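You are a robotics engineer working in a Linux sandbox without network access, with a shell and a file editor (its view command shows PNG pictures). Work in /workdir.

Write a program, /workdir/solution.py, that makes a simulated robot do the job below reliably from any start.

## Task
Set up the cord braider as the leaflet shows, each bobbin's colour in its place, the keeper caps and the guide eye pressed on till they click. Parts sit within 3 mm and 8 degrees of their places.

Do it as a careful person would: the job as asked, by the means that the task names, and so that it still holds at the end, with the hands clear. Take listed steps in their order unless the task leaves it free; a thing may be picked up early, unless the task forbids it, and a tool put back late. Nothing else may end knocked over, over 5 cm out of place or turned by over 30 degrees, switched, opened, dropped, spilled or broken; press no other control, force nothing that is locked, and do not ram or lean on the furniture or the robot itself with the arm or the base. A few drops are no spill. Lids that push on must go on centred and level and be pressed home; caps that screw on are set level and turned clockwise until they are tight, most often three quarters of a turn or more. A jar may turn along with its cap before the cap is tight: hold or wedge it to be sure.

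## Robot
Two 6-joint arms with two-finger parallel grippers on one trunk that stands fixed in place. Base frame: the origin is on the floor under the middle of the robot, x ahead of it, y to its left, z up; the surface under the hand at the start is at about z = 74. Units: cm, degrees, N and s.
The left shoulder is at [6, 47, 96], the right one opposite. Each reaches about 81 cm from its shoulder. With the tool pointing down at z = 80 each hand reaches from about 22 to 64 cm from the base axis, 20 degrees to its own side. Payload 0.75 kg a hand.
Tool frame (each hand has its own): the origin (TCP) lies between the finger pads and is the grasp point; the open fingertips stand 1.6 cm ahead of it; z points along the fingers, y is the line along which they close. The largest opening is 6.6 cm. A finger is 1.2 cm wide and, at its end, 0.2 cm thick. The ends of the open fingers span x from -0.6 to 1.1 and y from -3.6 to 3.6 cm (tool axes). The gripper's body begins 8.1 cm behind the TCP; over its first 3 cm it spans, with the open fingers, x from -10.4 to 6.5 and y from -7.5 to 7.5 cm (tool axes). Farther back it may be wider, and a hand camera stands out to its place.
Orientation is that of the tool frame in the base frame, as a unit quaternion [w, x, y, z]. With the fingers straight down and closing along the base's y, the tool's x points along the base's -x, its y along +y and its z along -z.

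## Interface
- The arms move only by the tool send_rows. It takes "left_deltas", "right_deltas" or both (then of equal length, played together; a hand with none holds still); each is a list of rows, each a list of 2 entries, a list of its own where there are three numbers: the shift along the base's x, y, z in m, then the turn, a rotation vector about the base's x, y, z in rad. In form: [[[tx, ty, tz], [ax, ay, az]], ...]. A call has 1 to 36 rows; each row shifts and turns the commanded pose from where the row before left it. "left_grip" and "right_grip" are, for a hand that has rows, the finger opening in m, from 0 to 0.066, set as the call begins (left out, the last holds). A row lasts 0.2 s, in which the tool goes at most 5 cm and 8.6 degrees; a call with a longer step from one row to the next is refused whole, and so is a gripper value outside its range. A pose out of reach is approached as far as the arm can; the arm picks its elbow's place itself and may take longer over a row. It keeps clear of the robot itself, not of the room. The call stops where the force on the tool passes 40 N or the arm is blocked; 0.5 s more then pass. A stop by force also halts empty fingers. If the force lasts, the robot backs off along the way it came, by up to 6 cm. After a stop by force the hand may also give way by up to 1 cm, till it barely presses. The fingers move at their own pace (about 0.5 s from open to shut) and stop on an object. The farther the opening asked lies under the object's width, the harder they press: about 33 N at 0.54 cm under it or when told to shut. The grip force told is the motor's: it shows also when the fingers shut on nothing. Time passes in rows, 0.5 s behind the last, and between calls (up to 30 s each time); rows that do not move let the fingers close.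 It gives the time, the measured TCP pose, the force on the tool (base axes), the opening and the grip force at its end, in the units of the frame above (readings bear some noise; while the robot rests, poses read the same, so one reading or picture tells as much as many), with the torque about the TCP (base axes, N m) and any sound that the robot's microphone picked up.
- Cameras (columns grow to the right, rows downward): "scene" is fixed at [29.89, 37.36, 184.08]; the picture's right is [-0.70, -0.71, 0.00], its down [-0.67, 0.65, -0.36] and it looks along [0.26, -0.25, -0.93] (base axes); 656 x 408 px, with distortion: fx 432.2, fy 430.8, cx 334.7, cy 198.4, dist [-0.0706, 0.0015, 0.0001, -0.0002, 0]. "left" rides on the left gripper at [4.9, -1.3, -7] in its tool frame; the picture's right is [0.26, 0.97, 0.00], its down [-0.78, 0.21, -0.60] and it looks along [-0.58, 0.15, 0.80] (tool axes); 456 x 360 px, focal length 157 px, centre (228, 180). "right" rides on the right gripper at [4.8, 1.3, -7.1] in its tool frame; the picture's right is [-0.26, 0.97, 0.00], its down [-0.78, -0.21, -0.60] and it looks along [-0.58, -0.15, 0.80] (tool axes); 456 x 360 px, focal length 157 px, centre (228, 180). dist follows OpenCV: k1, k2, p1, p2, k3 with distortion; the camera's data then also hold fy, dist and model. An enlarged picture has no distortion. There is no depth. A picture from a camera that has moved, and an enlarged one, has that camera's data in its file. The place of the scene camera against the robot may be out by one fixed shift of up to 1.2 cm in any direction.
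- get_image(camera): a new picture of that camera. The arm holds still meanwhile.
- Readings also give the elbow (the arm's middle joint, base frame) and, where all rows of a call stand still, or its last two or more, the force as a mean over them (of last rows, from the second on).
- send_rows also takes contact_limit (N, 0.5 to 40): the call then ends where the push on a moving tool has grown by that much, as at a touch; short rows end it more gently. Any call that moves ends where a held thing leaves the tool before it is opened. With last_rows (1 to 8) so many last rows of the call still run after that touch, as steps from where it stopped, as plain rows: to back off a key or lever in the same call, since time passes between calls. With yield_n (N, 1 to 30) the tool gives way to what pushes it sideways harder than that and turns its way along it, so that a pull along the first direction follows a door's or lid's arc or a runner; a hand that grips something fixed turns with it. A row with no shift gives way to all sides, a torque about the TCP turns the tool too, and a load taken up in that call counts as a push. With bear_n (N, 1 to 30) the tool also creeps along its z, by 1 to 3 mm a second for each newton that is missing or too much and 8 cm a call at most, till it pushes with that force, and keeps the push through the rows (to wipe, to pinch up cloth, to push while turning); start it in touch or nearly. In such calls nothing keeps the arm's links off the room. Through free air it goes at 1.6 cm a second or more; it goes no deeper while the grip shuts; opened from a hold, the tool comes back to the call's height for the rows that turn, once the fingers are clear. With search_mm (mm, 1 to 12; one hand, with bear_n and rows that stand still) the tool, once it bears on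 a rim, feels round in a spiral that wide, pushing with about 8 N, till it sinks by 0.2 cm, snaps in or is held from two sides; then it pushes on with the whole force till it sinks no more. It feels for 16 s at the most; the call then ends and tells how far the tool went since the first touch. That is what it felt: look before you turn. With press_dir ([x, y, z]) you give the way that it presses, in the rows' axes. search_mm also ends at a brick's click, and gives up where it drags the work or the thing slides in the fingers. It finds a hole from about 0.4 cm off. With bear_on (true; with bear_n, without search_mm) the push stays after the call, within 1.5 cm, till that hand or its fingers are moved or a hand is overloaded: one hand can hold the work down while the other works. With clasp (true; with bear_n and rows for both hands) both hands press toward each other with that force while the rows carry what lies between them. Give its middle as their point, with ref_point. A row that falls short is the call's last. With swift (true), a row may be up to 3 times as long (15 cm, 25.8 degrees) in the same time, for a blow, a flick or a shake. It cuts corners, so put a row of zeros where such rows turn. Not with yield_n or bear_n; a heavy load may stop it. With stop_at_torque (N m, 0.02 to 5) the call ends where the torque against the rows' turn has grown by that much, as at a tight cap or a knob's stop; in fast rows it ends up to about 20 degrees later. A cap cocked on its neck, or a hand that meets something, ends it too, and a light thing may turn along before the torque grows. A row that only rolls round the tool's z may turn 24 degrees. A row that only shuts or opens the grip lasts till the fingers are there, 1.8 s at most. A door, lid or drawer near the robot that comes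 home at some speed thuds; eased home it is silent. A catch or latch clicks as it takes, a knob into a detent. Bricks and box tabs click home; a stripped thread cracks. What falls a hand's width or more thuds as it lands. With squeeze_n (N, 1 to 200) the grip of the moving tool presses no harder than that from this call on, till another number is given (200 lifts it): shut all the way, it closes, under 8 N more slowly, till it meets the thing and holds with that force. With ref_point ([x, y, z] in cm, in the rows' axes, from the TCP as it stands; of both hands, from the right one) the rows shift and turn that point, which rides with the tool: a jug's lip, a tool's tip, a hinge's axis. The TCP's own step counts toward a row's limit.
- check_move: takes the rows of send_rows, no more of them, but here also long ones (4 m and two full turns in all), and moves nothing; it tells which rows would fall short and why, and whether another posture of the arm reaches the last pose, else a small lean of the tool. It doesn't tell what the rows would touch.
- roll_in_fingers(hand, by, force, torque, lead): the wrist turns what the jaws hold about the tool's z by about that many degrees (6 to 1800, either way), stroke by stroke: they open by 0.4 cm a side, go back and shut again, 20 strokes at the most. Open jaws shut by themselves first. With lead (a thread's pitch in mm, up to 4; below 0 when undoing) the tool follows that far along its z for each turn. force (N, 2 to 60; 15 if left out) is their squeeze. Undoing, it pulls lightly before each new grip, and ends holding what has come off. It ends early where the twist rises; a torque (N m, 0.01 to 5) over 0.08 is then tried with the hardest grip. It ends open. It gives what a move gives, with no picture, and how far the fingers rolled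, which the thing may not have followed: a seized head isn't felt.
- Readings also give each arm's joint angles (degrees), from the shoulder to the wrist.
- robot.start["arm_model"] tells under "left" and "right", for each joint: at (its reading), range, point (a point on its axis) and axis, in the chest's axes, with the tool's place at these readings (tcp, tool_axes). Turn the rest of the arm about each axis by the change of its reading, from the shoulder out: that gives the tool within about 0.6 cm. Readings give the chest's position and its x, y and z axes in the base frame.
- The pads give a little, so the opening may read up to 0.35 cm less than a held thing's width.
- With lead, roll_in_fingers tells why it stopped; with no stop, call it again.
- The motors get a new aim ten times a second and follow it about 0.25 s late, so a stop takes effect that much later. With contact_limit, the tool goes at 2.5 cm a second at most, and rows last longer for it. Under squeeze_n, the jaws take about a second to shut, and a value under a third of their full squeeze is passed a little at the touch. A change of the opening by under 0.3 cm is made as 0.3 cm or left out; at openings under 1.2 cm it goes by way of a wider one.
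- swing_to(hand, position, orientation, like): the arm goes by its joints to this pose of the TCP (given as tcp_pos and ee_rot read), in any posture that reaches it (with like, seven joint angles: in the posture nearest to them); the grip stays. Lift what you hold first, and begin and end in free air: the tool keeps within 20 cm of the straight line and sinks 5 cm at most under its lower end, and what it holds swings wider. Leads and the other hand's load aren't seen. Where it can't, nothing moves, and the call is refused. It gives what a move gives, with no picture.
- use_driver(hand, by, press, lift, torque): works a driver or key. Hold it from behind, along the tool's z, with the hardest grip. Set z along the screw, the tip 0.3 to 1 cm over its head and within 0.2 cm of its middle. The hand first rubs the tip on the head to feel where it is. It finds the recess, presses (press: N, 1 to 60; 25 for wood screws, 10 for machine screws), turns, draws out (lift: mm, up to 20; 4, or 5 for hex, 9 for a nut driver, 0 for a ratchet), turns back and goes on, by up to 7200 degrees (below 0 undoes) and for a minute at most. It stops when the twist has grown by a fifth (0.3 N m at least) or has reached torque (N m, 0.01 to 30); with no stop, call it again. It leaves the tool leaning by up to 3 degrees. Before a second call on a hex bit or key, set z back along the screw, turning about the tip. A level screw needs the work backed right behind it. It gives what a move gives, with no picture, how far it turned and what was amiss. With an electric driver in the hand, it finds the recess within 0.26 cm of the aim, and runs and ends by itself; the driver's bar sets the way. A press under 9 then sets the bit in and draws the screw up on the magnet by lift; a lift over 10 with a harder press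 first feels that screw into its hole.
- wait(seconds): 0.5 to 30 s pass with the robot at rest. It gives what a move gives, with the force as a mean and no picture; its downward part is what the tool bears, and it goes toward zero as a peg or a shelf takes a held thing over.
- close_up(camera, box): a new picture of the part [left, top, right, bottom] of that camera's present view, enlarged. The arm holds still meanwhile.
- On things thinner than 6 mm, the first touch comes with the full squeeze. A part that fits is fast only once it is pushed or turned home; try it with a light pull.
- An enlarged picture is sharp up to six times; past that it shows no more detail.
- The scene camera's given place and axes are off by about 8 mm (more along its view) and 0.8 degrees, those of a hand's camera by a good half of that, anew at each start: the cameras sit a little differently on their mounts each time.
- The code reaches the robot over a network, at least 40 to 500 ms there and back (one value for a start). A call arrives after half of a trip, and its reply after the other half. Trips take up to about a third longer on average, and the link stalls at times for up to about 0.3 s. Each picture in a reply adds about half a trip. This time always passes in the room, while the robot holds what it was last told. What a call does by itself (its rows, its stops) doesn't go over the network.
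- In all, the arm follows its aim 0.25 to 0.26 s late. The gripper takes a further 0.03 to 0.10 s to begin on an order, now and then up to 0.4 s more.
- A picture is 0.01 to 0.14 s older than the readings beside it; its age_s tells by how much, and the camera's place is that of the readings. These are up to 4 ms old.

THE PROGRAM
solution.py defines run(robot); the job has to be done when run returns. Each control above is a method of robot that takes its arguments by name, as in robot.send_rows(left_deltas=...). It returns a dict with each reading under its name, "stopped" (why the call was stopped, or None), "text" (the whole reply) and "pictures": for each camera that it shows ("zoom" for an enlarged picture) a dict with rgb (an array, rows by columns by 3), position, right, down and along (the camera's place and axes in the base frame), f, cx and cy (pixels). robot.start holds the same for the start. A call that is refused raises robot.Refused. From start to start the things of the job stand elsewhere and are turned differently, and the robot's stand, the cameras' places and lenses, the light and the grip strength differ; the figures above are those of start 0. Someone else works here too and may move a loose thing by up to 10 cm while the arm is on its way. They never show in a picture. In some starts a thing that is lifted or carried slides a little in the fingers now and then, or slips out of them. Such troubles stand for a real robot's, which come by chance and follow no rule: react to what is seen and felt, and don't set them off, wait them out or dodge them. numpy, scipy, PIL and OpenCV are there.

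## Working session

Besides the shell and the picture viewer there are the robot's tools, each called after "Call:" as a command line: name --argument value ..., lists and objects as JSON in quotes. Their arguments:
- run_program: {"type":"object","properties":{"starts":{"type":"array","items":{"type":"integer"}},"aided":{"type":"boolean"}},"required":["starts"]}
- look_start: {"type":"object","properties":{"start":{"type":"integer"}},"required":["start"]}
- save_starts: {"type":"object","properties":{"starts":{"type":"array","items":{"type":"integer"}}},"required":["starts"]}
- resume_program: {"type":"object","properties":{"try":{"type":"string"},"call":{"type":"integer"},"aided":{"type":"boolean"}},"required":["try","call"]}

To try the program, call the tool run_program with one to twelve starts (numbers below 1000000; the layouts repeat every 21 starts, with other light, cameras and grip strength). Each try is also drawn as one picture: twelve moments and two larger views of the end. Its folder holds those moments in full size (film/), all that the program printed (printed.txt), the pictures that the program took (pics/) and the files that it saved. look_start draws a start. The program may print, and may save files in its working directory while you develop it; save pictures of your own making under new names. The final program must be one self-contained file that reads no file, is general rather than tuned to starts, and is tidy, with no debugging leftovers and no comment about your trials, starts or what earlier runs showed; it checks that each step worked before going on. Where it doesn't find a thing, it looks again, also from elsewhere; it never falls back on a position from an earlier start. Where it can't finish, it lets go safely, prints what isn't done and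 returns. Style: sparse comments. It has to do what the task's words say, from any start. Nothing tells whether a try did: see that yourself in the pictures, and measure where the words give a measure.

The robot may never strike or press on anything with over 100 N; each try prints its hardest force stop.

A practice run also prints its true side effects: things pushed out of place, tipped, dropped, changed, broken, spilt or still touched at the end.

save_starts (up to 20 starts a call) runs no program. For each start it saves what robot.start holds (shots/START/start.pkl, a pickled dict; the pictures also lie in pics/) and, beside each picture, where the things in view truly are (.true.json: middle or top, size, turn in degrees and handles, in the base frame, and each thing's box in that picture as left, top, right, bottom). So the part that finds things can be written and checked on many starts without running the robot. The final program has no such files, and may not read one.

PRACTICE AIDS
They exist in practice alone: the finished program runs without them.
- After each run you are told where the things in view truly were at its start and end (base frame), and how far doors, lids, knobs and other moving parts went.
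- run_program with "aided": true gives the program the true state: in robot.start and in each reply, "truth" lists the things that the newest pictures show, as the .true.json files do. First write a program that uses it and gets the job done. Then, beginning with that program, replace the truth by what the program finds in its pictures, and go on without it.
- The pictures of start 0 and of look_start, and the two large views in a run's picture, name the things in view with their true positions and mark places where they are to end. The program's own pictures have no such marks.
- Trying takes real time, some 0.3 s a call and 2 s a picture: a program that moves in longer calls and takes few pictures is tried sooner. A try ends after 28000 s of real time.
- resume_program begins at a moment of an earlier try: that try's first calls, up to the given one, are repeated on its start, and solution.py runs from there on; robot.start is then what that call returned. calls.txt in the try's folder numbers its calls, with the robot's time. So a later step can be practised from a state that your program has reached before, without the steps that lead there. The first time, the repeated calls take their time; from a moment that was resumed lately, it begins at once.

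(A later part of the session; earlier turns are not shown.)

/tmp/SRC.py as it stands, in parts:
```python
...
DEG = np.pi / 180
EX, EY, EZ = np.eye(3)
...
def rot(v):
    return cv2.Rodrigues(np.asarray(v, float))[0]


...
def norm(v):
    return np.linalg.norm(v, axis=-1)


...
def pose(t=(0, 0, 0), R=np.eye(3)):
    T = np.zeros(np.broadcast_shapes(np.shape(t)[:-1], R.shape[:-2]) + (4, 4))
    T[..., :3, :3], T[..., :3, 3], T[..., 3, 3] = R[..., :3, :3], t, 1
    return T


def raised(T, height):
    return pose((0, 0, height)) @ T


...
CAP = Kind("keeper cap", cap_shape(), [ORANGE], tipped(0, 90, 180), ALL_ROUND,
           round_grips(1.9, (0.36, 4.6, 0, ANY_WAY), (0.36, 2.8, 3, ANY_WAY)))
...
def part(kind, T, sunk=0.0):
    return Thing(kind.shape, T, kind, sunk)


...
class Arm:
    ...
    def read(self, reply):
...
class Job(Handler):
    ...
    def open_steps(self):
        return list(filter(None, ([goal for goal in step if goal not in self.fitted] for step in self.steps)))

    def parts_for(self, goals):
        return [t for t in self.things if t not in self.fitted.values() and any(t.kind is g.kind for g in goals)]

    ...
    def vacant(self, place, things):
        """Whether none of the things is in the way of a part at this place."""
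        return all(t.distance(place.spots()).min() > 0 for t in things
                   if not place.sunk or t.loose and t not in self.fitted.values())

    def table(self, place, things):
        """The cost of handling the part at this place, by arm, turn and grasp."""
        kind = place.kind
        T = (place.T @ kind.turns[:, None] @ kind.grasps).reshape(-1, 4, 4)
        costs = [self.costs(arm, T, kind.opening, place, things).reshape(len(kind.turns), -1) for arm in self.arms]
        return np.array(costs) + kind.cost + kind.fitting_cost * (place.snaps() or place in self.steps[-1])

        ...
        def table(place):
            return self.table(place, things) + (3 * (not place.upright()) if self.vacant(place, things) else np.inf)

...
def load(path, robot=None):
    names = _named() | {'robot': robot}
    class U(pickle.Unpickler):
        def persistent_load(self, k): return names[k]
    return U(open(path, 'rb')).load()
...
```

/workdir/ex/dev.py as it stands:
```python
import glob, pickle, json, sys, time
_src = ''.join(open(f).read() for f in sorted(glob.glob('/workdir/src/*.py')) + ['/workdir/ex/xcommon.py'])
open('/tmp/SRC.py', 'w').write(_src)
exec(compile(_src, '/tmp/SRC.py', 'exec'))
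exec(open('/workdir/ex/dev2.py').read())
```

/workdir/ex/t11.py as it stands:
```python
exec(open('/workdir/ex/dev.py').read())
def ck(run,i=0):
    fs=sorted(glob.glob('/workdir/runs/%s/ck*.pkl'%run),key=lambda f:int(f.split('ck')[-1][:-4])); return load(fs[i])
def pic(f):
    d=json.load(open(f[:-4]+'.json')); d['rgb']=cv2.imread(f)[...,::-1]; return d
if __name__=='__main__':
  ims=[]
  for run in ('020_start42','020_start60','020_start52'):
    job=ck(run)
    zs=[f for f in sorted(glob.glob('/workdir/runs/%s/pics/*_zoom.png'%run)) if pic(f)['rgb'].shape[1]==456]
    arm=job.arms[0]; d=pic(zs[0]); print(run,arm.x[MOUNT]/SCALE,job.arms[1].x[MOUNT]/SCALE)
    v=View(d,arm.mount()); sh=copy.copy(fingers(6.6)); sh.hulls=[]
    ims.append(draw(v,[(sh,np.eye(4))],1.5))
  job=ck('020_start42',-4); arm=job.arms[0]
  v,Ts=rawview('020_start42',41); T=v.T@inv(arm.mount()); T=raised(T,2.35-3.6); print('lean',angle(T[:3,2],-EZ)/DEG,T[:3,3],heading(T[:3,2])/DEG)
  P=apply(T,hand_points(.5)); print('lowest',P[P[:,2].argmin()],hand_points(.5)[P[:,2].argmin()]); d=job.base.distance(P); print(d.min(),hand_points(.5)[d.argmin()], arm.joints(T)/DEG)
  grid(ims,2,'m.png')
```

```bash
cd /workdir; cat src/f_arm.py
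```

```text
# ---------------------------------------------------------------- arm control

DEAD_BAND = np.array([0.32, 0.85, -0.5, 0.18, 0.15, 0.35]) * DEG
JOINT_LOW = np.array([-120, -60, 25, -150, 14, -165]) * DEG
JOINT_HIGH = np.array([120, 68.5, 158, 150, 118, 165]) * DEG
SHOULDER_STOP = 69.7 * DEG
# Calibration state: shoulder shift, joint offsets, camera mount, and joint errors that fade with travel.
SHOULDER, ZERO, MOUNT, LOCAL = slice(0, 3), slice(3, 9), slice(9, 15), slice(15, 21)
LOCAL_SPREAD = np.array([0.12, 0.2, 0.25, 0.3, 0.4, 0.3]) * DEG
ZERO_SPREAD = np.array([1.5, 2, 2.5, 3, 3.5, 3]) * DEG
CALIBRATION_SPREAD = np.r_[[0.9] * 3, ZERO_SPREAD, [0.7] * 3, [0.4 * DEG] * 3, LOCAL_SPREAD]
FIT_FLOOR = np.diag(np.r_[[0.015] * 3, [0.05 * DEG] * 3] ** 2)


class Trouble(Exception):
    """A step did not go as planned."""


class Lost(Trouble):
    """The held part left the fingers."""


class Link:
    """The robot's controls. Any reply can tell of a part that clicks home or pops off, so all are listened to."""

    def __init__(self, robot):
        self.robot, self.start, self.clicked = robot, robot.start, False

    def call(self, control, **arguments):
        try:
            reply = getattr(self.robot, control)(**arguments)
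        except self.robot.Refused as refusal:
            raise Trouble("refused: %s" % refusal)
        for sound in re.findall("snap|click|pop", " ".join(re.findall("heard.*", reply["text"]))):
            self.clicked = sound != "pop"
        heard(reply)  #D
        return reply

    def picture(self, camera, box=None):
        if box is None:
            return self.call("get_image", camera=camera)["pictures"][camera]
        return self.call("close_up", camera=camera, box=np.round(box).astype(int).tolist())["pictures"]["zoom"]

    def view(self, camera, lens, points=None, margin=0.0):
        """A picture through the lens, enlarged on the points if there are any."""
        if points is None:
            return View(self.picture(camera), lens.T, lens.blockers)
        u = np.clip(lens.project(points), 0, lens.size)
        pad = margin * lens.f[0] / max(lens.local(points)[:, 2].min(), 3)
        half = lens.size / 2 * np.clip(((np.ptp(u, axis=0) + 2 * pad) / lens.size).max(), 1 / 6, 1)
        middle = np.clip((u.min(0) + u.max(0)) / 2, half, lens.size - half)
        view = View(self.picture(camera, np.r_[middle - half, middle + half]), lens.T, lens.blockers)
        view.table = lens.table
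        return view

    def mosaic(self, camera, lens, points):
        """One large picture, pieced together from a plain one and enlarged ones of the points."""
        spots, size = lens.project(points), 4 * (0.825 * lens.size).astype(int)
        n = (np.stack(np.meshgrid(*(np.arange(2, s, 4) for s in size)), -1) - size / 2) / (3 * lens.f[0])
        rays = apply(lens.T, 100 * np.dstack([n, np.ones(n.shape[:2])]))

        def warped(box=None):
            view = View(self.picture(camera, box), lens.T)
            u = cv2.resize(view.project(rays).astype(np.float32), None, fx=4, fy=4)
            inside = view.inside(u, 1)
            return inside, sample(view.rgb, u)[inside]

        rgb = np.zeros((*size[::-1], 3), np.float32)
        inside, piece = warped()
        rgb[inside] = piece
        for cell in itertools.product(range(3), repeat=2):
            box = np.clip(np.array([np.subtract(cell, 0.03), np.add(cell, 1.03)]) / 3, 0, 1) * lens.size
            if np.all((spots > box[0]) & (spots < box[1]), axis=1).any():
                inside, piece = warped(box.ravel())
                plain = rgb[inside]
                gain = np.median((plain[::16] + 1) / (piece[::16] + 1), axis=0)
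                rgb[inside] = gain * piece * plain.any(1, keepdims=True)
        return View(dict(rgb=rgb, f=3 * lens.f[0], cx=size[0] / 2, cy=size[1] / 2), lens.T, lens.blockers)


class Arm:
    """One arm. Joint angles are as read; poses are true ones, by a calibration learnt from its camera.

    The joints rest at about self.aim when self.command is commanded; the difference is their sag.
    """

    def __init__(self, link, name):
        self.link, self.name = link, name
        self.side = 1 if name == "left" else -1
        model = link.start["arm_model"][name]
        self.shoulder = np.add(link.start["chest position"], model["point"][1])
        self.x, self.P = np.zeros(21), np.diag(CALIBRATION_SPREAD ** 2)
        self.q = None
        self.read(link.start)
        self.command, self.aim, self.lead = self.q, self.q, np.zeros(6)
        picture = link.start["pictures"][name]
        self.given_mount = inv(forward(self.shoulder, self.q)) @ camera_pose(picture)
        self.first_view = View(picture)
        self.held, self.hold, self.opening, self.calibrated = None, None, OPEN, False

    def read(self, reply):
        name, sense = self.name, -self.side
        self.posture = list(reply[name + "_joint angles"])
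        q = np.radians(self.posture)[[0, 1, 3, 4, 5, 6]] * [sense, 1, 1, sense, 1, sense]
        w, *xyz = reply[name + "_ee_rot"]
        T, J = forward(self.shoulder, q), jacobian(q)
        weight = 1 / np.r_[[0.01] * 3, [0.001] * 3]
        miss = offset(pose(reply[name + "_tcp_pos"], Rotation.from_quat([*xyz, w]).as_matrix()), T)
        A = J * weight[:, None]
        q = q + np.linalg.solve(A.T @ A + np.eye(6) / 0.0006 ** 2, A.T @ (miss * weight))
        if self.q is not None:
            fade = np.ones(21)
            fade[LOCAL] = np.exp(-norm(q - self.q) / 1.2 - 0.01)
            self.x *= fade
            self.P = self.P * np.outer(fade, fade) + np.diag((1 - fade ** 2) * CALIBRATION_SPREAD ** 2)
        self.q, self.gap = q, reply[name + "_finger_gap"]
        self.force = np.array(reply.get(name + "_mean force", reply[name + "_contact_force"]))

    def chain(self, q=None):
        return self.shoulder + self.x[SHOULDER], (self.q if q is None else q) + self.x[ZERO] + self.x[LOCAL]

    def tool(self, q=None):
        return forward(*self.chain(q))

    def limbs(self, q=None):
        """The upper arm, the forearm, the hand and what it holds."""
        T = self.tool(q)
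        joints = [self.chain()[0], elbow(*self.chain(q)), T[:3, 3] - HAND * T[:3, 2]]
        limbs = [Thing(LIMB, pose(a, swing(EZ, b - a))) for a, b in zip(joints, joints[1:])] + [Thing(HAND_SHAPE, T)]
        return limbs + ([Thing(self.held.shape, T @ self.hold)] if self.held else [])

    def mount(self):
        return nudged(self.given_mount, self.x[MOUNT])

    def joints(self, T):
        return inverse(self.shoulder + self.x[SHOULDER], T) - self.x[ZERO] - self.x[LOCAL]

    def reaches(self, T):
        q = self.joints(T)
        return np.all((q >= JOINT_LOW) & (q <= JOINT_HIGH), axis=-1)

    def sensitivity(self, point):
        """How the calibration moves a point that rides with the camera."""
        T, J = self.tool(), jacobian(self.chain()[1])
        H = np.zeros((6, 21))
        H[:3, SHOULDER] = np.eye(3)
        H[:, ZERO] = H[:, LOCAL] = lever(point - T[:3, 3]) @ J
        H[:, MOUNT] = lever(point - (T @ self.mount())[:3, 3]) @ np.kron(np.eye(2), T[:3, :3])
        return H

    def learn(self, H, fit, expected, floor=FIT_FLOOR):
        """Kalman update from a thing seen at fit.T that is known to be at expected; H moves its seen pose."""
        soften = np.linalg.inv(np.eye(6) + fit.info @ floor)
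        info, drive = soften @ fit.info, soften @ (fit.info @ offset(expected, fit.T) - fit.pull)
        gain = self.P @ H.T @ np.linalg.inv(np.eye(6) + info @ H @ self.P @ H.T)
        self.x = self.x + gain @ drive
        self.P = self.P - gain @ info @ H @ self.P

    def anchor(self):
        """Gives the command as a whole pose, since rows only add to whatever was commanded before."""
        T = forward(self.shoulder, self.command)
        quaternion = np.roll(Rotation.from_matrix(T[:3, :3]).as_quat(), 1)
        with contextlib.suppress(Trouble):
            self.read(self.link.call("swing_to", hand=self.name, position=T[:3, 3].tolist(),
                                     orientation=quaternion.tolist(), like=self.posture))
            self.aim, self.lead = self.q, np.zeros(6)

    def send(self, path, gap=None):
        """Runs one row for each set of joint angles in path."""
        for first in range(0, len(path), 36):
            aims = np.array([self.aim, *path[first:first + 36]])
            aims[1:, 1] = np.minimum(aims[1:, 1], SHOULDER_STOP - self.command[1] + self.aim[1])
            commands = aims + self.command - self.aim
            poses = forward(self.shoulder, commands)
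            steps = [offset(b, a) for a, b in zip(poses, poses[1:])]
            call = {self.name + "_deltas": [[(d[:3] / 100).tolist(), d[3:].round(9).tolist()] for d in steps]}
            if gap is not None:
                call[self.name + "_grip"] = gap / 100
            reply = self.link.call("send_rows", **call)
            self.read(reply)
            self.command, self.aim = commands[-1], aims[-1]
            if reply["stopped"] or "out of reach" in reply["text"]:
                self.command, self.aim, self.lead = self.q, self.q, np.zeros(6)
                if self.held and "left the tool" in str(reply["stopped"]):
                    raise Lost("the %s slipped out of the fingers" % self.held.kind.name)
                raise Trouble(reply["stopped"] or "the %s hand fell short" % self.name)

    def ramp(self, goal, speed=4.0, start=None):
        start = self.aim if start is None else start
        a, b = (forward(self.shoulder, q) for q in (start, goal))
        n = max(norm(offset(b, a)[:3]) / speed, np.abs(goal - start).max() / (1.6 * speed * DEG), 1)
        for n in range(int(np.ceil(n)), 400):
            path = [start + (goal - start) * k / n for k in range(n + 1)]
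            poses = forward(self.shoulder, np.array(path))
            steps = np.array([offset(b, a) for a, b in zip(poses, poses[1:])])
            if norm(steps[:, :3]).max() < 1.15 * speed and norm(steps[:, 3:]).max() < 8 * DEG:
                break
        return path[1:]

    def line(self, T, speed=1.5, start=None):
        start = self.tool(self.aim if start is None else start)
        d = offset(T, start)
        n = int(np.ceil(max(norm(d[:3]) / speed, norm(d[3:]) / (3 * DEG), 1)))
        path = [self.joints(nudged(start, d * k / n)) for k in range(1, n + 1)]
        if not np.isfinite(path).all() or np.abs(np.diff([self.aim, *path], axis=0)).max() > 25 * DEG:
            raise Trouble("no straight way for the %s hand" % self.name)
        return path

    def settle(self, path):
        """Runs the path, then works the joints' friction loose with a dying wiggle."""
        wiggle = [path[-1] + (-1) ** k * a * DEAD_BAND for k, a in enumerate(np.linspace(2.2, 0.3, 8))]
        self.send([*path, *wiggle, path[-1]])
        self.aim, self.lead = self.q, np.zeros(6)

    def go(self, T, within, wiggle=True):
        """Goes straight to T and corrects till the readings are about within that distance of it."""
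        if wiggle:
            self.settle(self.line(T))
        for allowed in within + 0.001 * np.arange(16) ** 2:
            miss = offset(T, self.tool())
            note("    go", miss / SCALE)  #D
            if norm(miss[:3]) < allowed and norm(miss[3:]) < 0.8 * DEG + 0.1 * allowed:
                return
            if miss[2] < -0.3 and self.force[2] > 11:
                break
            self.creep(T)
        raise Trouble("something holds the %s hand back" % self.name)

    def creep(self, T, learn=0.7):
        """Eases toward T, leading each joint by as much as it has been lagging."""
        miss, band = np.nan_to_num(self.joints(T) - self.q), np.abs(DEAD_BAND)
        way = np.clip(miss / (0.12 * DEG), -1, 1)
        lag = self.lead + learn * (self.aim - self.q - self.lead)
        self.lead = lag + way * np.maximum(0.7 * band - lag * np.sign(way), 0)
        self.follow(T)

    def follow(self, T, speed=0.5):
        path = self.line(T, speed, self.aim - self.lead)
        self.send([q + self.lead for q in path + path[-1:] * 2])

    def grip(self, gap):
        self.send([self.aim] * 3, gap)

    def lens(self, q=None):
        """The hand's camera at these joint angles, with the fingers and what they hold before it."""
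        lens, back = copy.copy(self.first_view), inv(self.mount())
        lens.T = self.tool(q) @ self.mount()
        lens.blockers = [(fingers(round(self.gap, 1)), back)]
        if self.held:
            lens.blockers.append((self.held.shape, back @ self.hold))
        return lens

    def view(self, points=None, margin=0.0):
        return self.link.view(self.name, self.lens(), points, margin)


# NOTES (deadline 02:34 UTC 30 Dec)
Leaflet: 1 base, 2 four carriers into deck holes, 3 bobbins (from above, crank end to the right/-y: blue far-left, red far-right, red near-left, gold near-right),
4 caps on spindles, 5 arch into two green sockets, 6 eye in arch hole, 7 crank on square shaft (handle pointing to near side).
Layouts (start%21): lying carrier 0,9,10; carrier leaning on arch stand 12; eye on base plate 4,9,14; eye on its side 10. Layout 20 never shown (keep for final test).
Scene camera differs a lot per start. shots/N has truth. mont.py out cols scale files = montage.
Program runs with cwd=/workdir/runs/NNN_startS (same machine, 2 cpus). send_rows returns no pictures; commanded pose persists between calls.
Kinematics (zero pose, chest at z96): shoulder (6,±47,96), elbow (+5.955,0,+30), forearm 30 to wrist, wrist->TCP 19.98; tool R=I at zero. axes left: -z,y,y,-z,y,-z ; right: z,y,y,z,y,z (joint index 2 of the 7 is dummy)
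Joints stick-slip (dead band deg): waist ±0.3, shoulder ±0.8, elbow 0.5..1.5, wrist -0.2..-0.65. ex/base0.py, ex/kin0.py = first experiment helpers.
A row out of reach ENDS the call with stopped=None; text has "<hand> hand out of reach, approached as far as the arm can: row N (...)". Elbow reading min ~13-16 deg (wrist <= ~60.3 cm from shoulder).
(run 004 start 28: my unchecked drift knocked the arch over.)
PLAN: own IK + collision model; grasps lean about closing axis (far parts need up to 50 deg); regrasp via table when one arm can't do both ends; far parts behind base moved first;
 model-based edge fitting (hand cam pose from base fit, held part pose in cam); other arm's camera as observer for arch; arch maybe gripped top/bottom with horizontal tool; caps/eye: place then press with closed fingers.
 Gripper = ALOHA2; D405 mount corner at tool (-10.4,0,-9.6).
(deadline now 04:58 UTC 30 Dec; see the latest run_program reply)
Code lives in src/*.py (concatenated in name order -> solution.py); ex/dev.py = offline helpers (exec it; draw, grid, tune). 
Base model (origin deck top centre, x far, y left): rings at ±4.4 (r 2.97/3.32), holes (±4.4,±4.4), deck ±8.2 x ±11 x1.8 thick, sockets y=±9 (2.2 sq, top 3.13), shaft y=-16.4 (1.0 sq, top 1.55)
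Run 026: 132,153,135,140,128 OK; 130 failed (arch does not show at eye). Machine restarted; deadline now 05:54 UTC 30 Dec
ctx8: carrying grips (deep eye grip caused failed presses), pop, arch drawn upright, doubtful detections
Run 027: 130,148,162,165,151,156,161,149 all OK
Run 028: 168,173-176,178-180,184,185 OK; 171,181 'did not end by itself' at ~15 s
ctx8: mosaic lean (OOM with 12 at once killed 171,181); final build = ex/final_029.py, batch 029 = first final test
Run 029 (final build): 188,192,202,189,198,208,204,207 OK; 209 (base does not show), 190 (crank slipped, not found) failed; 189 carrier not found x2
TODO ctx8: (1) base guess: green blob -> zoom -> ring candidates, swap parking on failure (start 209); (2) tumbled/leaning poses as fallback for dropped parts (029_start190 call 661: crank tilted 45deg on holder edge); (3) why carrier not found in 189. shots 900-919 = extra cameras
ctx9: base_patch + leanings/strays + holder peg applied. ex/mode.py (dev_run) is a debug-only hook: REMOVE for normal debug runs. Run 032 = practice-drop test
ctx9: seeds border/stand mask, stand-out finds first, search small patches first (12 looks). 032 crashed (hook bug); 033 = practice-drop test
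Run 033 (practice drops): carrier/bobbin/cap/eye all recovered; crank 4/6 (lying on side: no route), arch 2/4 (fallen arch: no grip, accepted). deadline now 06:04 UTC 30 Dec
final build ex/final_034.py -> batch 034 (210-219)
Run 034 (final_034): 210-219 all 10 OK (setbacks recovered: 212 cap moved + arch not home, 213 hand fell short, 216 bobbin moved, 217 cap moved)
```

```bash
cd /workdir; cp -r src ex/src_ctx10; ls runs | tail -30; grep -v '^    go\|^   creep\|^   enter\|^ base\|^   home\|^   relaxed' runs/038_start234/notes.txt | cut -c1-170 | head -90; cat ex/u1.py; cat ex/sim.py
```

```text
034_start213
034_start214
034_start215
034_start216
034_start217
034_start218
034_start219
035_start220
035_start221
035_start222
035_start223
035_start224
035_start225
035_start226
035_start227
035_start228
035_start229
035_start230
036_start225
037_start229
038_start231
038_start232
038_start233
038_start234
038_start235
038_start236
038_start237
038_start238
038_start239
038_start240
LOOK 0 missing [] tipped [] t 10.1
 fingers 0.99
 fingers 0.96
CK 34
rake left carrier 10.439352979016652 7 80
 sight #0 0.86 351 own 0.62 [ 0.28  0.01  0.21 -0.53  0.15 -0.06]
 sight #1 0.82 368 own 0.60 [-0.    0.09 -0.01  0.48  0.05 -0.02]
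 sight #2 0.83 374 own 0.52 [ 0.04 -0.02  0.01 -0.18 -0.15 -0.02]
 at grasp [-0.05 -0.04  0.06 -0.03  0.07  0.06]
 gap 0.67 0.8
 held #3 0.82 310 [-0.05 -0.01 -0.04  0.05  0.07 -0.02] gap 0.67
 sight #4 0.71 80 own 0.45 [ 0.37 -0.17 -0.13 -1.13  1.08 -0.36]
 shove [62.27  1.88 73.86] [0.84 7.06 0.  ]
 held #5 0.79 307 [-0.01 -0.01  0.09  0.27  0.35 -0.24] gap 0.67
   pushed [ 0.24  2.42 -0.06] rot 0.3 aim [0.24 0.32 0.57] F [ 8.19 -7.8  -4.27] gap 0.67
 sight #6 0.94 160 own 1.00 [-0.34  0.44  0.24  1.16  0.04 -0.34]
 shove [62.15  4.11 74.1 ] [0.96 4.83 0.  ]
 held #7 0.80 308 [ 0.01  0.   -0.02  0.02  0.09 -0.01] gap 0.67
   pushed [ 0.22  2.43 -0.4 ] rot 0.6 aim [0.49 0.31 0.9 ] F [ 6.39 -7.35 -4.84] gap 0.67
 sight #8 0.94 170 own 1.00 [ 0.49  0.02 -0.11 -0.21  0.1   0.06]
 shove [62.99  5.9  73.99] [0.13 3.05 0.  ]
 held #9 0.80 308 [-0.   -0.   -0.    0.01 -0.    0.  ] gap 0.67
   pushed [ 0.21  2.56 -0.07] rot 0.0 aim [0.08 0.23 0.57] F [ 6.97 -6.98 -4.78] gap 0.67
 sight #10 0.97 189 own 1.00 [ 0.09  0.36  0.04  0.01 -1.28  0.19]
 shove [63.15  8.06 74.04] [-0.04  0.89  0.  ]
 held #11 0.82 308 [-0.   -0.   -0.01  0.01 -0.13  0.02] gap 0.67
 sight #12 0.78 304 own 0.99 [ 0.02  0.   -0.03  0.17  0.14 -0.09]
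CK 96
cost 24.2
left keeper cap [63.15  8.06 74.04] -> [32.    9.02 74.  ] lean 33 t 232.6
 sight #13 0.99 190 own 1.00 [-0.09 -0.01  0.04  0.7   0.34  0.07]
 sight #14 0.98 188 own 1.00 [ 0.03  0.04  0.02 -0.14  0.21  0.03]
 sight #15 0.98 187 own 1.00 [ 0.02  0.01  0.01 -0.05 -0.05  0.01]
TROUBLE something holds the left hand back t 276.9
CK 119
cost 26.9
left keeper cap [63.15  8.06 74.04] -> [26.   -5.98 74.  ] lean 33 t 289.4
 sight #16 0.95 190 own 1.00 [ 0.01 -0.03 -0.09 -0.2   0.01 -0.06]
 sight #17 0.89 168 own 1.00 [-0.08  0.05  0.04  0.28  0.96 -0.17]
 sight #18 0.00 0 own 0.00 [0. 0. 0. 0. 0. 0.]
LOOK 1 missing ['keeper cap'] tipped [] t 318.4
TROUBLE the keeper cap is not where it was t 318.4
LOOK 2 missing [] tipped [] t 334.2
CK 154
cost 28.2
left keeper cap [63.03  8.12 73.98] -> [32.    9.02 74.  ] lean 32 t 334.2
 sight #19 1.00 189 own 1.00 [ 0.06 -0.05  0.11  0.47  0.2   0.04]
 sight #20 0.97 188 own 1.00 [ 0.01  0.01 -0.   -0.31 -0.01  0.  ]
 sight #21 0.98 187 own 1.00 [-0.01  0.03  0.02  0.12  0.11  0.03]
TROUBLE something holds the left hand back t 398.3
  moved? carrier [64.36 16.62 73.97] 0.9999999999999998 0.9999999999999997 0.13490957021713257
LOOK 3 missing [] tipped [('carrier', array([65.5 , 15.97, 75.95]), np.float64(-0.17))] t 410.9
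LOOK 4 missing [] tipped [('carrier', array([65.67, 15.66, 75.96]), np.float64(-0.16))] t 426.9
CK 204
cost 34.2
left keeper cap [63.03  8.12 73.98] -> [32.    9.02 74.  ] lean 32 t 437.9
 sight #22 0.99 188 own 1.00 [ 0.04 -0.07  0.1   0.17 -0.06  0.01]
 sight #23 0.99 187 own 1.00 [ 0.02  0.01  0.01 -0.12  0.31  0.01]
 sight #24 0.99 187 own 1.00 [ 0.02  0.03  0.01 -0.1  -0.02  0.03]
TROUBLE something holds the left hand back t 492.8
CK 235
cost 35.4
left keeper cap [63.03  8.12 73.98] -> [26.   -5.98 74.  ] lean 32 t 505.6
 sight #25 0.95 191 own 1.00 [ 0.1  -0.08 -0.02 -0.1  -0.27 -0.03]
 sight #26 0.94 150 own 1.00 [-0.03  0.02  0.03 -0.16  1.06 -0.1 ]
 sight #27 0.00 0 own 0.00 [0. 0. 0. 0. 0. 0.]
LOOK 5 missing ['keeper cap'] tipped [('carrier', array([65.67, 15.66, 75.96]), np.float64(-0.16))] t 533.9
TROUBLE the keeper cap is not where it was t 533.9
LOOK 6 missing [] tipped [('carrier', array([65.67, 15.66, 75.96]), np.float64(-0.16))] t 550.2
CK 269
rake left carrier 9.430178932271547 7 80
 sight #28 0.88 353 own 0.53 [ 0.43  0.1   0.28 -0.02 -0.11 -0.05]
 sight #29 0.86 349 own 0.61 [-0.03  0.07 -0.01  0.04 -0.04 -0.05]
 sight #30 0.84 365 own 0.66 [-0.   -0.01 -0.04  0.25  0.03 -0.03]
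 at grasp [-0.12 -0.01 -0.03 -0.18  0.13 -0.02]
 gap 0.69 0.8
 held #31 0.85 298 [ 0.01  0.04 -0.03 -0.39 -0.07  0.25] gap 0.69
 sight #32 0.95 128 own 1.00 [ 0.16 -0.05 -0.07  0.41 -0.19  0.16]
 shove [63.19  8.07 73.92] [1.05 6.94 0.  ]
 held #33 0.79 298 [ 0.01 -0.02  0.01  0.21  0.11 -0.12] gap 0.68
   pushed [ 0.2   2.34 -0.21] rot 0.4 aim [0.36 0.41 0.7 ] F [ 9.51 -8.15 -3.49] gap 0.68
 sight #34 0.97 195 own 1.00 [-0.08  0.24  0.09 -0.41 -0.23 -0.14]
 shove [63.37 10.09 74.01] [0.87 4.92 0.  ]
 held #35 0.82 298 [ 0.   -0.02 -0.    0.21  0.11 -0.13] gap 0.68
   pushed [ 0.46  2.33 -0.11] rot 0.2 aim [0.14 0.4  0.58] F [ 7.41 -6.58 -3.78] gap 0.68
 sight #36 0.96 197 own 1.00 [ 0.25  0.29  0.09 -0.35 -0.14  0.05]
 shove [63.94 12.15 74.1 ] [0.3  2.86 0.  ]
 held #37 0.77 298 [ 0.    0.   -0.   -0.01  0.02  0.03] gap 0.68
   pushed [ 0.21  2.41 -0.32] rot 0.2 aim [0.22 0.37 0.81] F [ 9.48 -5.77 -3.77] gap 0.68
 sight #38 0.97 181 own 1.00 [ 0.22  0.11 -0.07  0.48  0.31  0.08]
__name__='x'; exec(open('/workdir/ex/t11.py').read())
def note(*a): pass
for f in ('ck96','ck119','ck154','ck204'):
    job=load('/workdir/runs/038_start234/%s.pkl'%f)
    cost,thing,moves=job.rescue(job.open_steps()) or job.next_route(job.open_steps()[0])
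    arm,k,g,place=moves[0]; T=thing.T@thing.kind.turns[k]@thing.kind.grasps[g]; q=arm.joints(T[None])
    print(f,cost,thing.kind.name,'q',q[0]/DEG,'open',thing.kind.opening[g],'az',np.degrees(np.arctan2(T[1,2],T[0,2])),'sag',(arm.command-arm.aim)/DEG, 'zero',(arm.x[ZERO])/DEG)
    for t in job.things+[job.stand()]:
        r=room(arm,q,thing.kind.opening[g],[t])[0]
        Tt=arm.tool(q); hand=apply(Tt,HAND_POINTS)+np.outer([thing.kind.opening[g]],JAW_SIDES)[...,None]*Tt[:,None,:3,1]
        d=t.distance(hand[0])
        if d.min()<2.5: print('   ',t.kind.name if t.kind else 'fixed',t.T[:3,3],'%.2f'%d.min(),HAND_POINTS[d.argmin()],hand[0][d.argmin()])
# offline check of the planning: python ex/sim.py starts...
exec(open('/workdir/ex/dev.py').read())
bases=pickle.load(open('/workdir/ex/bases.pkl','rb')); bases[5]=(49,13,0); bases[15]=(49.5,8.7,0)
LINE=[]
def note(*a):
    if a[0] in ('left','right'): LINE.append('%s:%s%s'%(a[0][0].upper(),a[1].split()[-1][:4],'' if a[4][2]>76.5 else '>tbl'))
    elif str(a[0]).startswith('cost'): LINE.append('|'+a[0][5:-2])
    elif a[0] in ('rake',' shove'): LINE.append(str(a))
    elif a[0]=='TROUBLE': LINE.append('\n  TROUBLE %s\n'%a[1])
def checkpoint(job): pass
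_take=Handler.take; _leave=Handler.leave
def info(job,arm,T,place):
    q=arm.joints(T[None]); c=job.costs(arm,T[None],arm.opening,place,job.things)[0]
    if c>6 or place.kind in (CAP,EYE) and place.sunk and angle(T[:3,2],-EZ)>35*DEG: LINE.append('[%.0f: at %.0f,%.0f lean %.0f elbow %.0f clear %.1f]'%(c,*place.T[:2,3],angle(T[:3,2],-EZ)/DEG,q[0,2]/DEG,room(arm,q,arm.opening,job.things+[place,job.stand()])[0]))
def take(self,arm,thing,k,g): arm.opening=thing.kind.opening[g]; LINE.append("o%.1f"%arm.opening if arm.opening<4 else ""); info(self,arm,thing.T@thing.kind.turns[k]@thing.kind.grasps[g],thing); _take(self,arm,thing,k,g)
def leave(self,arm,place,goal): info(self,arm,goal,place); return _leave(self,arm,place,goal)
Handler.take=take; Handler.leave=leave
def state(*a): pass
def send(self,path,gap=None):
    self.q=np.array(path[-1]); self.aim=self.q.copy()
    if not np.isfinite(path).all(): print('NAN')
    if gap is not None: self.gap=gap or WIDTH[0]-.1
Arm.send=send; WIDTH=[0]
def creep(self,T,learn=0): self.send(self.line(T))
Arm.creep=creep
class Sim(Job):
    def take(self,arm,thing,k,g): WIDTH[0]=thing.kind.width[g]; super().take(arm,thing,k,g)
    def sight(self,arm,thing,T,doubt): return T
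    def sight_base(self,*a): return True
    def sight_held(self,*a): return True
    def moved(self): return []
    def check(self): pass
    def press(self,*a): self.link.clicks+=1
    def take_stock(self): self.clear_hands()
    def sight_legs(self,*a): pass
    def look_at(self,*a):
        r=super().look_at(*a)
        if r is None: LINE.append('NO-OBSERVER')
        return r
PATIENCE=3
class Rb: pass
for s in map(int,sys.argv[1:]):
    t0=time.time(); LINE.clear(); r=Rb(); r.start=pickle.load(open(f'/workdir/shots/{s}/start.pkl','rb')); job=Sim(r)
    B=pose((*bases[s][:2],DECK)); job.base=Thing(BASE,B); truth={}
    for f in glob.glob(f'/workdir/shots/{s}/pics/*.true.json'):
        for t in json.load(open(f))['things']: truth[t['name'],*t['centre']]=t
    job.things=[job.base,Thing(LEAFLET,pose((B[0,3]+21,B[1,3]-4.5,TABLE),rot(EY*25*DEG)))]+from_truth(truth.values())
    if not any(t.kind is CARRIER_HOLDER for t in job.things): job.things.append(part(CARRIER_HOLDER,pose((B[0,3]-9,B[1,3]+26,TABLE),rot(EZ*np.pi/2))))
    job.steps=leaflet_steps(B); miss=[k.name for k in missing(job.things)]
    res=job.finish()
    if res: LINE.append(str([(t.kind.name,t.T[:2,3].round()) for t in job.things if t.kind and t not in job.fitted.values()]))
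    print(s,B[:2,3],miss or '','%.0fs'%(time.time()-t0),res or 'OK',' '.join(LINE),flush=True)
```

```bash
cd /workdir; cat ex/u5.py; cat ex/dev.py | head -80; cat ex/truth.py; df -h /workdir | tail -1; free -g
```

```text
__name__='x'; exec(open('/workdir/ex/t11.py').read())
K={k.name:k for k in COUNTS}
def mk(r):
    jpg,f,c,T,Ts=r; return View(dict(rgb=cv2.imdecode(jpg,1)[...,::-1],f=f[0],cx=c[0]+.5,cy=c[1]+.5),T),Ts[0]
def each():
  for run,h,L,gap,d,M,M2,rh,rl,th in pickle.load(open('/workdir/ex/archcases.pkl','rb')):
    things=[Thing(BASE,T) if n=='base' else part(K[n],T) for n,T in th if n]
    v,Th=mk(rh); v.blockers=[(fingers(round(gap,1)),inv(M))]; w,Tl=mk(rl); w.blockers=[(fingers(6.6),inv(M2))]
    yield run,h,gap,d,v,Th,w,Tl,v.T@inv(M),things
def rel(A,B):
    P=inv(B@pose(EYE_SEAT))@A@pose(EYE_SEAT); return np.r_[P[:3,3],rotvec(P)/DEG]
if len(sys.argv)>1:
  for run,h,gap,d,v,Th,w,Tl,T,things in each():
    sh=ARCH.shape; others=occluders(v,Thing(sh,Th),things); row=[]
    for tilt in (0.05,1.5):
        t0=time.time()
        sigma=spread([0.3,0.1,0.3,tilt,5,tilt],T@pose(PAD),Th)
        fits=[refine(sh,Th@pose(x*EX),[v],sigma,8,others) for x in np.arange(-1.2,1.3,0.2)]
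        fit=max(fits,key=lambda f:f.share); r=rel(fit.T,Tl)
        row.append('%.2f x%+.2f y%+.2f tilt%+.1f'%(fit.share,rel(fit.T,Th)[0],r[1],r[3]))
    print(run[9:],h,'%.2f'%refine(sh,Th,[v],1e-6*np.eye(6),3,others).share,'moved',np.abs(d[:3]).max(),'|',' | '.join(row),'%.1fs'%(time.time()-t0),flush=True)
import glob, pickle, json, sys, time
_src = ''.join(open(f).read() for f in sorted(glob.glob('/workdir/src/*.py')) + ['/workdir/ex/xcommon.py'])
open('/tmp/SRC.py', 'w').write(_src)
exec(compile(_src, '/tmp/SRC.py', 'exec'))
exec(open('/workdir/ex/dev2.py').read())
KINDS = {'bobbin carrier': CARRIER, 'keeper cap': CAP, 'ceramic guide eye': EYE, 'guide arch': ARCH, 'hand crank': CRANK}
def true_pose(t):
    k = BOBBIN if 'cord' in t['name'] else KINDS.get(t['name'])
    R = rot(t['yaw'] * DEG * EZ) @ rot(t['tilt'] * DEG * EY)
    return k, pose(t['centre'], R) @ pose(-(k.shape.bounds().mean(0) if k else np.array([0, 0, 1.1])))
def from_truth(truth, B):
    out = []
    for t in truth:
        k, T = true_pose(t)
        if k:
            out.append(part(k, T, t['name'].split()[0] if k is BOBBIN else None, 3.4 if k is ARCH else 0))
            if k is ARCH: out.append(Thing(ARCH_HOLDER, T))
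            if k is CRANK: out.append(Thing(CRANK_HOLDER, T))
        elif t['name'] == 'carrier holder': out.append(Thing(CARRIER_HOLDER, T))
    out.append(Thing(Shape().box((0, -21, 0), (1, 21, 30)), pose((B[0, 3] + 21, B[1, 3] - 4.5, TABLE), rot(EY * 25 * DEG))))
    return out
/dev/vda        252G  8.5G   73G  11% /
               total        used        free      shared  buff/cache   available
Mem:               3           0           3           0           0           3
Swap:              0           0           0
```

```bash
cd /workdir; cat > ex/u6.py <<'E'
__name__='x'; exec(open('/workdir/ex/t11.py').read())
def note(*a): pass
job=load('/workdir/runs/038_start234/ck34.pkl')
print([(t.kind.name if t.kind else 'x',t.T[:2,3].round(1)) for t in job.things])
thing=min((t for t in job.things if t.kind is CAP),key=lambda t:norm(t.T[:2,3]-[62,2]))
things=[t for t in job.things if t is not thing]
fixed=[t for t in things if not t.loose]
steps=job.open_steps()
then=[t for t in things if t not in job.parts_for(sum(steps[:2],[]))]+sum(steps[:3],[])
for length, azimuth in itertools.product((4,7,10,13,16,19), range(0,360,10)):
    way = rot(azimuth * DEG * EZ)[:, 0]
    track = [part(thing.kind, pose((0, 0, 0.2) + d * way) @ thing.T) for d in range(1, length + 1)]
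    if all(job.vacant(p,fixed) for p in track):
        t0=time.time(); e=copy.copy(track[-1]); e.T=raised(e.T,-0.2)
        c=[job.table(e,x).min() for x in (things,fixed,then)]
        if min(c)<30: print(length,azimuth,e.T[:2,3],all(job.vacant(p,things) for p in track),np.array(c),'%.2fs'%(time.time()-t0))
E
python ex/u6.py; for r in runs/*_start{66,108,129,150,171,192,213,234}; do echo $r; grep -h 'rake\|^cost\|TROUBLE' $r/notes.txt 2>/dev/null| head -6 | tr '\n' ';' | cut -c1-250; echo; done; grep -l '^rake' runs/*/notes.txt
```

```text
[('x', array([49.1,  1.9])), ('x', array([70.5, -2.6])), ('guide arch', array([58.5, 32.9])), ('arch holder', array([58.5, 32.9])), ('crank', array([ 56., -33.])), ('crank holder', array([ 56., -33.])), ('carrier holder', array([45.2, 28.9])), ('blue bobbin', array([ 27.7, -14.6])), ('gold bobbin', array([ 68.4, -38.5])), ('red bobbin', array([ 40.3, -46.8])), ('red bobbin', array([ 22.5, -25.5])), ('keeper cap', array([ 44.6, -25.6])), ('keeper cap', array([ 65.4, -10.9])), ('keeper cap', array([ 46. , -20.5])), ('keeper cap', array([61.9,  2.1])), ('carrier', array([46.3, 18.2])), ('carrier', array([64.4, 16.6])), ('carrier', array([68.6, 25.5])), ('carrier', array([29.1, 40.5])), ('guide eye', array([32.5, -2.1]))]
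7 50 [66.4   7.41] True [18.24 14.8  15.18] 0.11s
7 60 [65.4   8.11] True [20.49 13.03 13.03] 0.17s
7 70 [64.29  8.63] True [17.61 13.19 13.19] 0.29s
7 80 [63.11  8.94] True [13.26 10.27 15.46] 0.41s
7 90 [61.9   9.05] True [ 9.25  9.25 40.82] 0.57s
10 50 [68.33  9.71] True [22.02  9.78 10.53] 0.09s
10 60 [66.9  10.71] True [15.06  3.19  4.24] 0.20s
10 70 [65.32 11.45] True [20.18  2.95  2.95] 0.34s
10 80 [63.63 11.9 ] True [11.56  3.31  6.45] 0.59s
10 90 [61.9  12.05] True [3.05 3.05 5.15] 0.79s
10 100 [60.16 11.9 ] True [ 8.12  8.12 19.5 ] 1.14s
10 260 [60.16 -7.8 ] True [29.64 29.64 29.64] 0.81s
10 270 [61.9  -7.95] True [7.37 7.37 7.37] 0.56s
10 280 [63.63 -7.8 ] True [14.66  8.2  14.66] 0.31s
10 290 [65.32 -7.35] True [13.05 12.96 13.05] 0.18s
13 60 [68.4  13.31] True [11.13  3.1   3.1 ] 0.18s
13 70 [66.34 14.27] True [3.39 1.66 1.74] 0.34s
13 80 [64.16 14.85] False [4.04 1.17 1.85] 0.55s
13 90 [61.9  15.05] True [4.07 1.02 3.81] 0.85s
13 100 [59.64 14.85] True [2.17 1.   2.17] 1.14s
13 260 [ 59.64 -10.75] True [7.86 7.86 7.86] 0.97s
13 270 [ 61.9  -10.95] True [2.63 1.61 2.63] 0.58s
13 280 [ 64.16 -10.75] False [1.98 1.95 1.98] 0.31s
13 290 [ 66.34 -10.17] False [3.1 3.1 3.1] 0.14s
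13 300 [68.4  -9.21] True [12.73 12.73 12.73] 0.05s
16 70 [67.37 17.09] True [11.09  1.74  4.69] 0.24s
16 80 [64.68 17.81] False [17.05  1.17 17.05] 0.43s
16 90 [61.9  18.05] True [12.06  0.81 12.06] 0.66s
16 100 [59.12 17.81] True [1.06 0.61 1.06] 1.08s
16 260 [ 59.12 -13.71] True [1.98 1.98 1.98] 1.03s
16 270 [ 61.9  -13.95] True [0.97 0.97 0.97] 0.69s
16 280 [ 64.68 -13.71] False [1.4 1.4 1.4] 0.35s
16 290 [ 67.37 -12.98] False [6.59 2.31 6.59] 0.15s
19 70 [68.4  19.91] True [21.6   1.83  9.7 ] 0.24s
19 80 [65.2  20.76] False [32.59  0.97 29.94] 0.53s
19 90 [61.9  21.05] True [ inf 0.69  inf] 0.75s
19 100 [58.6  20.76] True [ inf 2.62  inf] 1.13s
19 270 [ 61.9  -16.95] True [0.81 0.81 0.81] 0.68s
19 280 [ 65.2  -16.66] False [1.27 1.27 1.27] 0.33s
19 290 [ 68.4 -15.8] False [2.31 2.31 2.31] 0.14s
runs/023_start66
rake left carrier 10.415521409868633 10 80;cost 17.3;cost 16.3;cost 10.1;TROUBLE the carrier cannot be brought to its place as it is held t 426.8;TROUBLE the carrier cannot be brought to its place as it is held t 426.8;

runs/025_start108
rake left carrier 10.947901882340211 7 80;cost 21.9;cost 10.8;cost 10.2;cost 8.9;cost 8.3;

runs/*_start129

runs/*_start150

runs/028_start171

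runs/032_start171

runs/029_start192

runs/034_start213

runs/038_start234
rake left carrier 10.439352979016652 7 80;cost 24.2;TROUBLE something holds the left hand back t 276.9;cost 26.9;TROUBLE the keeper cap is not where it was t 318.4;cost 28.2;

runs/023_start66/notes.txt
runs/025_start108/notes.txt
runs/025_start111/notes.txt
runs/038_start234/notes.txt
```

```bash
cd /workdir; for r in runs/035_start2* runs/038_start2*; do s=${r##*start}; echo -n "$s L$((s%21)): "; grep -h '^cost\|^rake\|TROUBLE' $r/notes.txt 2>/dev/null | sed 's/^cost //; s/TROUBLE.*/T/; s/\.[0-9]*$//' | tr '\n' ' ' | cut -c1-200; echo; done; ls runs/035_start220 | head; cat ex/u2.py
```

```text
220 L10: 
221 L11: 
222 L12: 
223 L13: 
224 L14: 
225 L15: 
226 L16: 
227 L17: 
228 L18: 
229 L19: 
230 L20: 
231 L0: 16 5 5 5 12 10 11 10 12 14 12 12 12 14 31 T 13 

232 L1: 8 6 5 5 12 13 7 6 14 12 18 10 T 11 11 20 11 

233 L2: 13 7 5 5 9 6 6 5 12 7 7 6 21 T T 51 T 57 19 10 

234 L3: rake left carrier 10.439352979016652 7 80 24 T 26 T 28 T 34 T 35 T rake left carrier 9.430178932271547 7 80 18 T T T T T T 

235 L4: 6 6 5 5 8 7 7 5 13 10 9 6 8 13 11 

236 L5: 6 5 5 5 15 10 9 6 12 13 12 6 6 14 30 

237 L6: 6 5 5 5 12 10 7 6 12 13 8 6 6 39 11 

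238 L7: 9 5 5 5 5 10 25 12 5 12 13 10 6 5 8 11 

239 L8: 6 5 5 5 7 7 6 5 16 9 9 6 14 13 11 

240 L9: 17 5 5 5 12 11 5 5 12 13 12 11 5 21 T 20 T 72 T T T T 

calls.txt
film
film.png
pics
printed.txt
solution.py
import glob,re,collections
rows=[]
for f in sorted(glob.glob('runs/02[5-8]*/notes.txt')+glob.glob('runs/03[08]*/notes.txt')):
    cur=None; ckn=0
    for l in open(f):
        if l.startswith('CK'): ckn=int(l.split()[1])
        if l.startswith('cost'): cur=dict(run=f.split('/')[1],ck=ckn,cost=float(l.split()[1]),moves=[],tr=''); rows.append(cur)
        if l.startswith('rake'): cur=dict(run=f.split('/')[1],ck=ckn,cost=-1,moves=[l.strip()],tr=''); rows.append(cur)
        m=re.match(r'(left|right) ([a-z ]+) \[(.*?)\] -> \[(.*?)\] lean (\d+)',l)
        if m and cur: cur['moves'].append('%s %s %s l%s'%(m[1][0],m[2].split()[-1],[round(float(x)) for x in m[3].split()],m[5]))
        if l.startswith('TROUBLE') and cur and not cur['tr']: cur['tr']=l[8:60].strip()
print(len(rows),len({r['run'] for r in rows}))
for lo,hi in ((-2,0),(0,10),(10,15),(15,20),(20,25),(25,30),(30,40),(40,999)):
    R=[r for r in rows if lo<=r['cost']<hi]; print(lo,hi,len(R),sum(bool(r['tr']) for r in R))
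for r in rows:
    if r['tr'] and 'moved' not in r['tr'] and 'not where' not in r['tr'] and 'slipped' not in r['tr']: print(r['run'],r['ck'],r['cost'],r['moves'],r['tr'])
```

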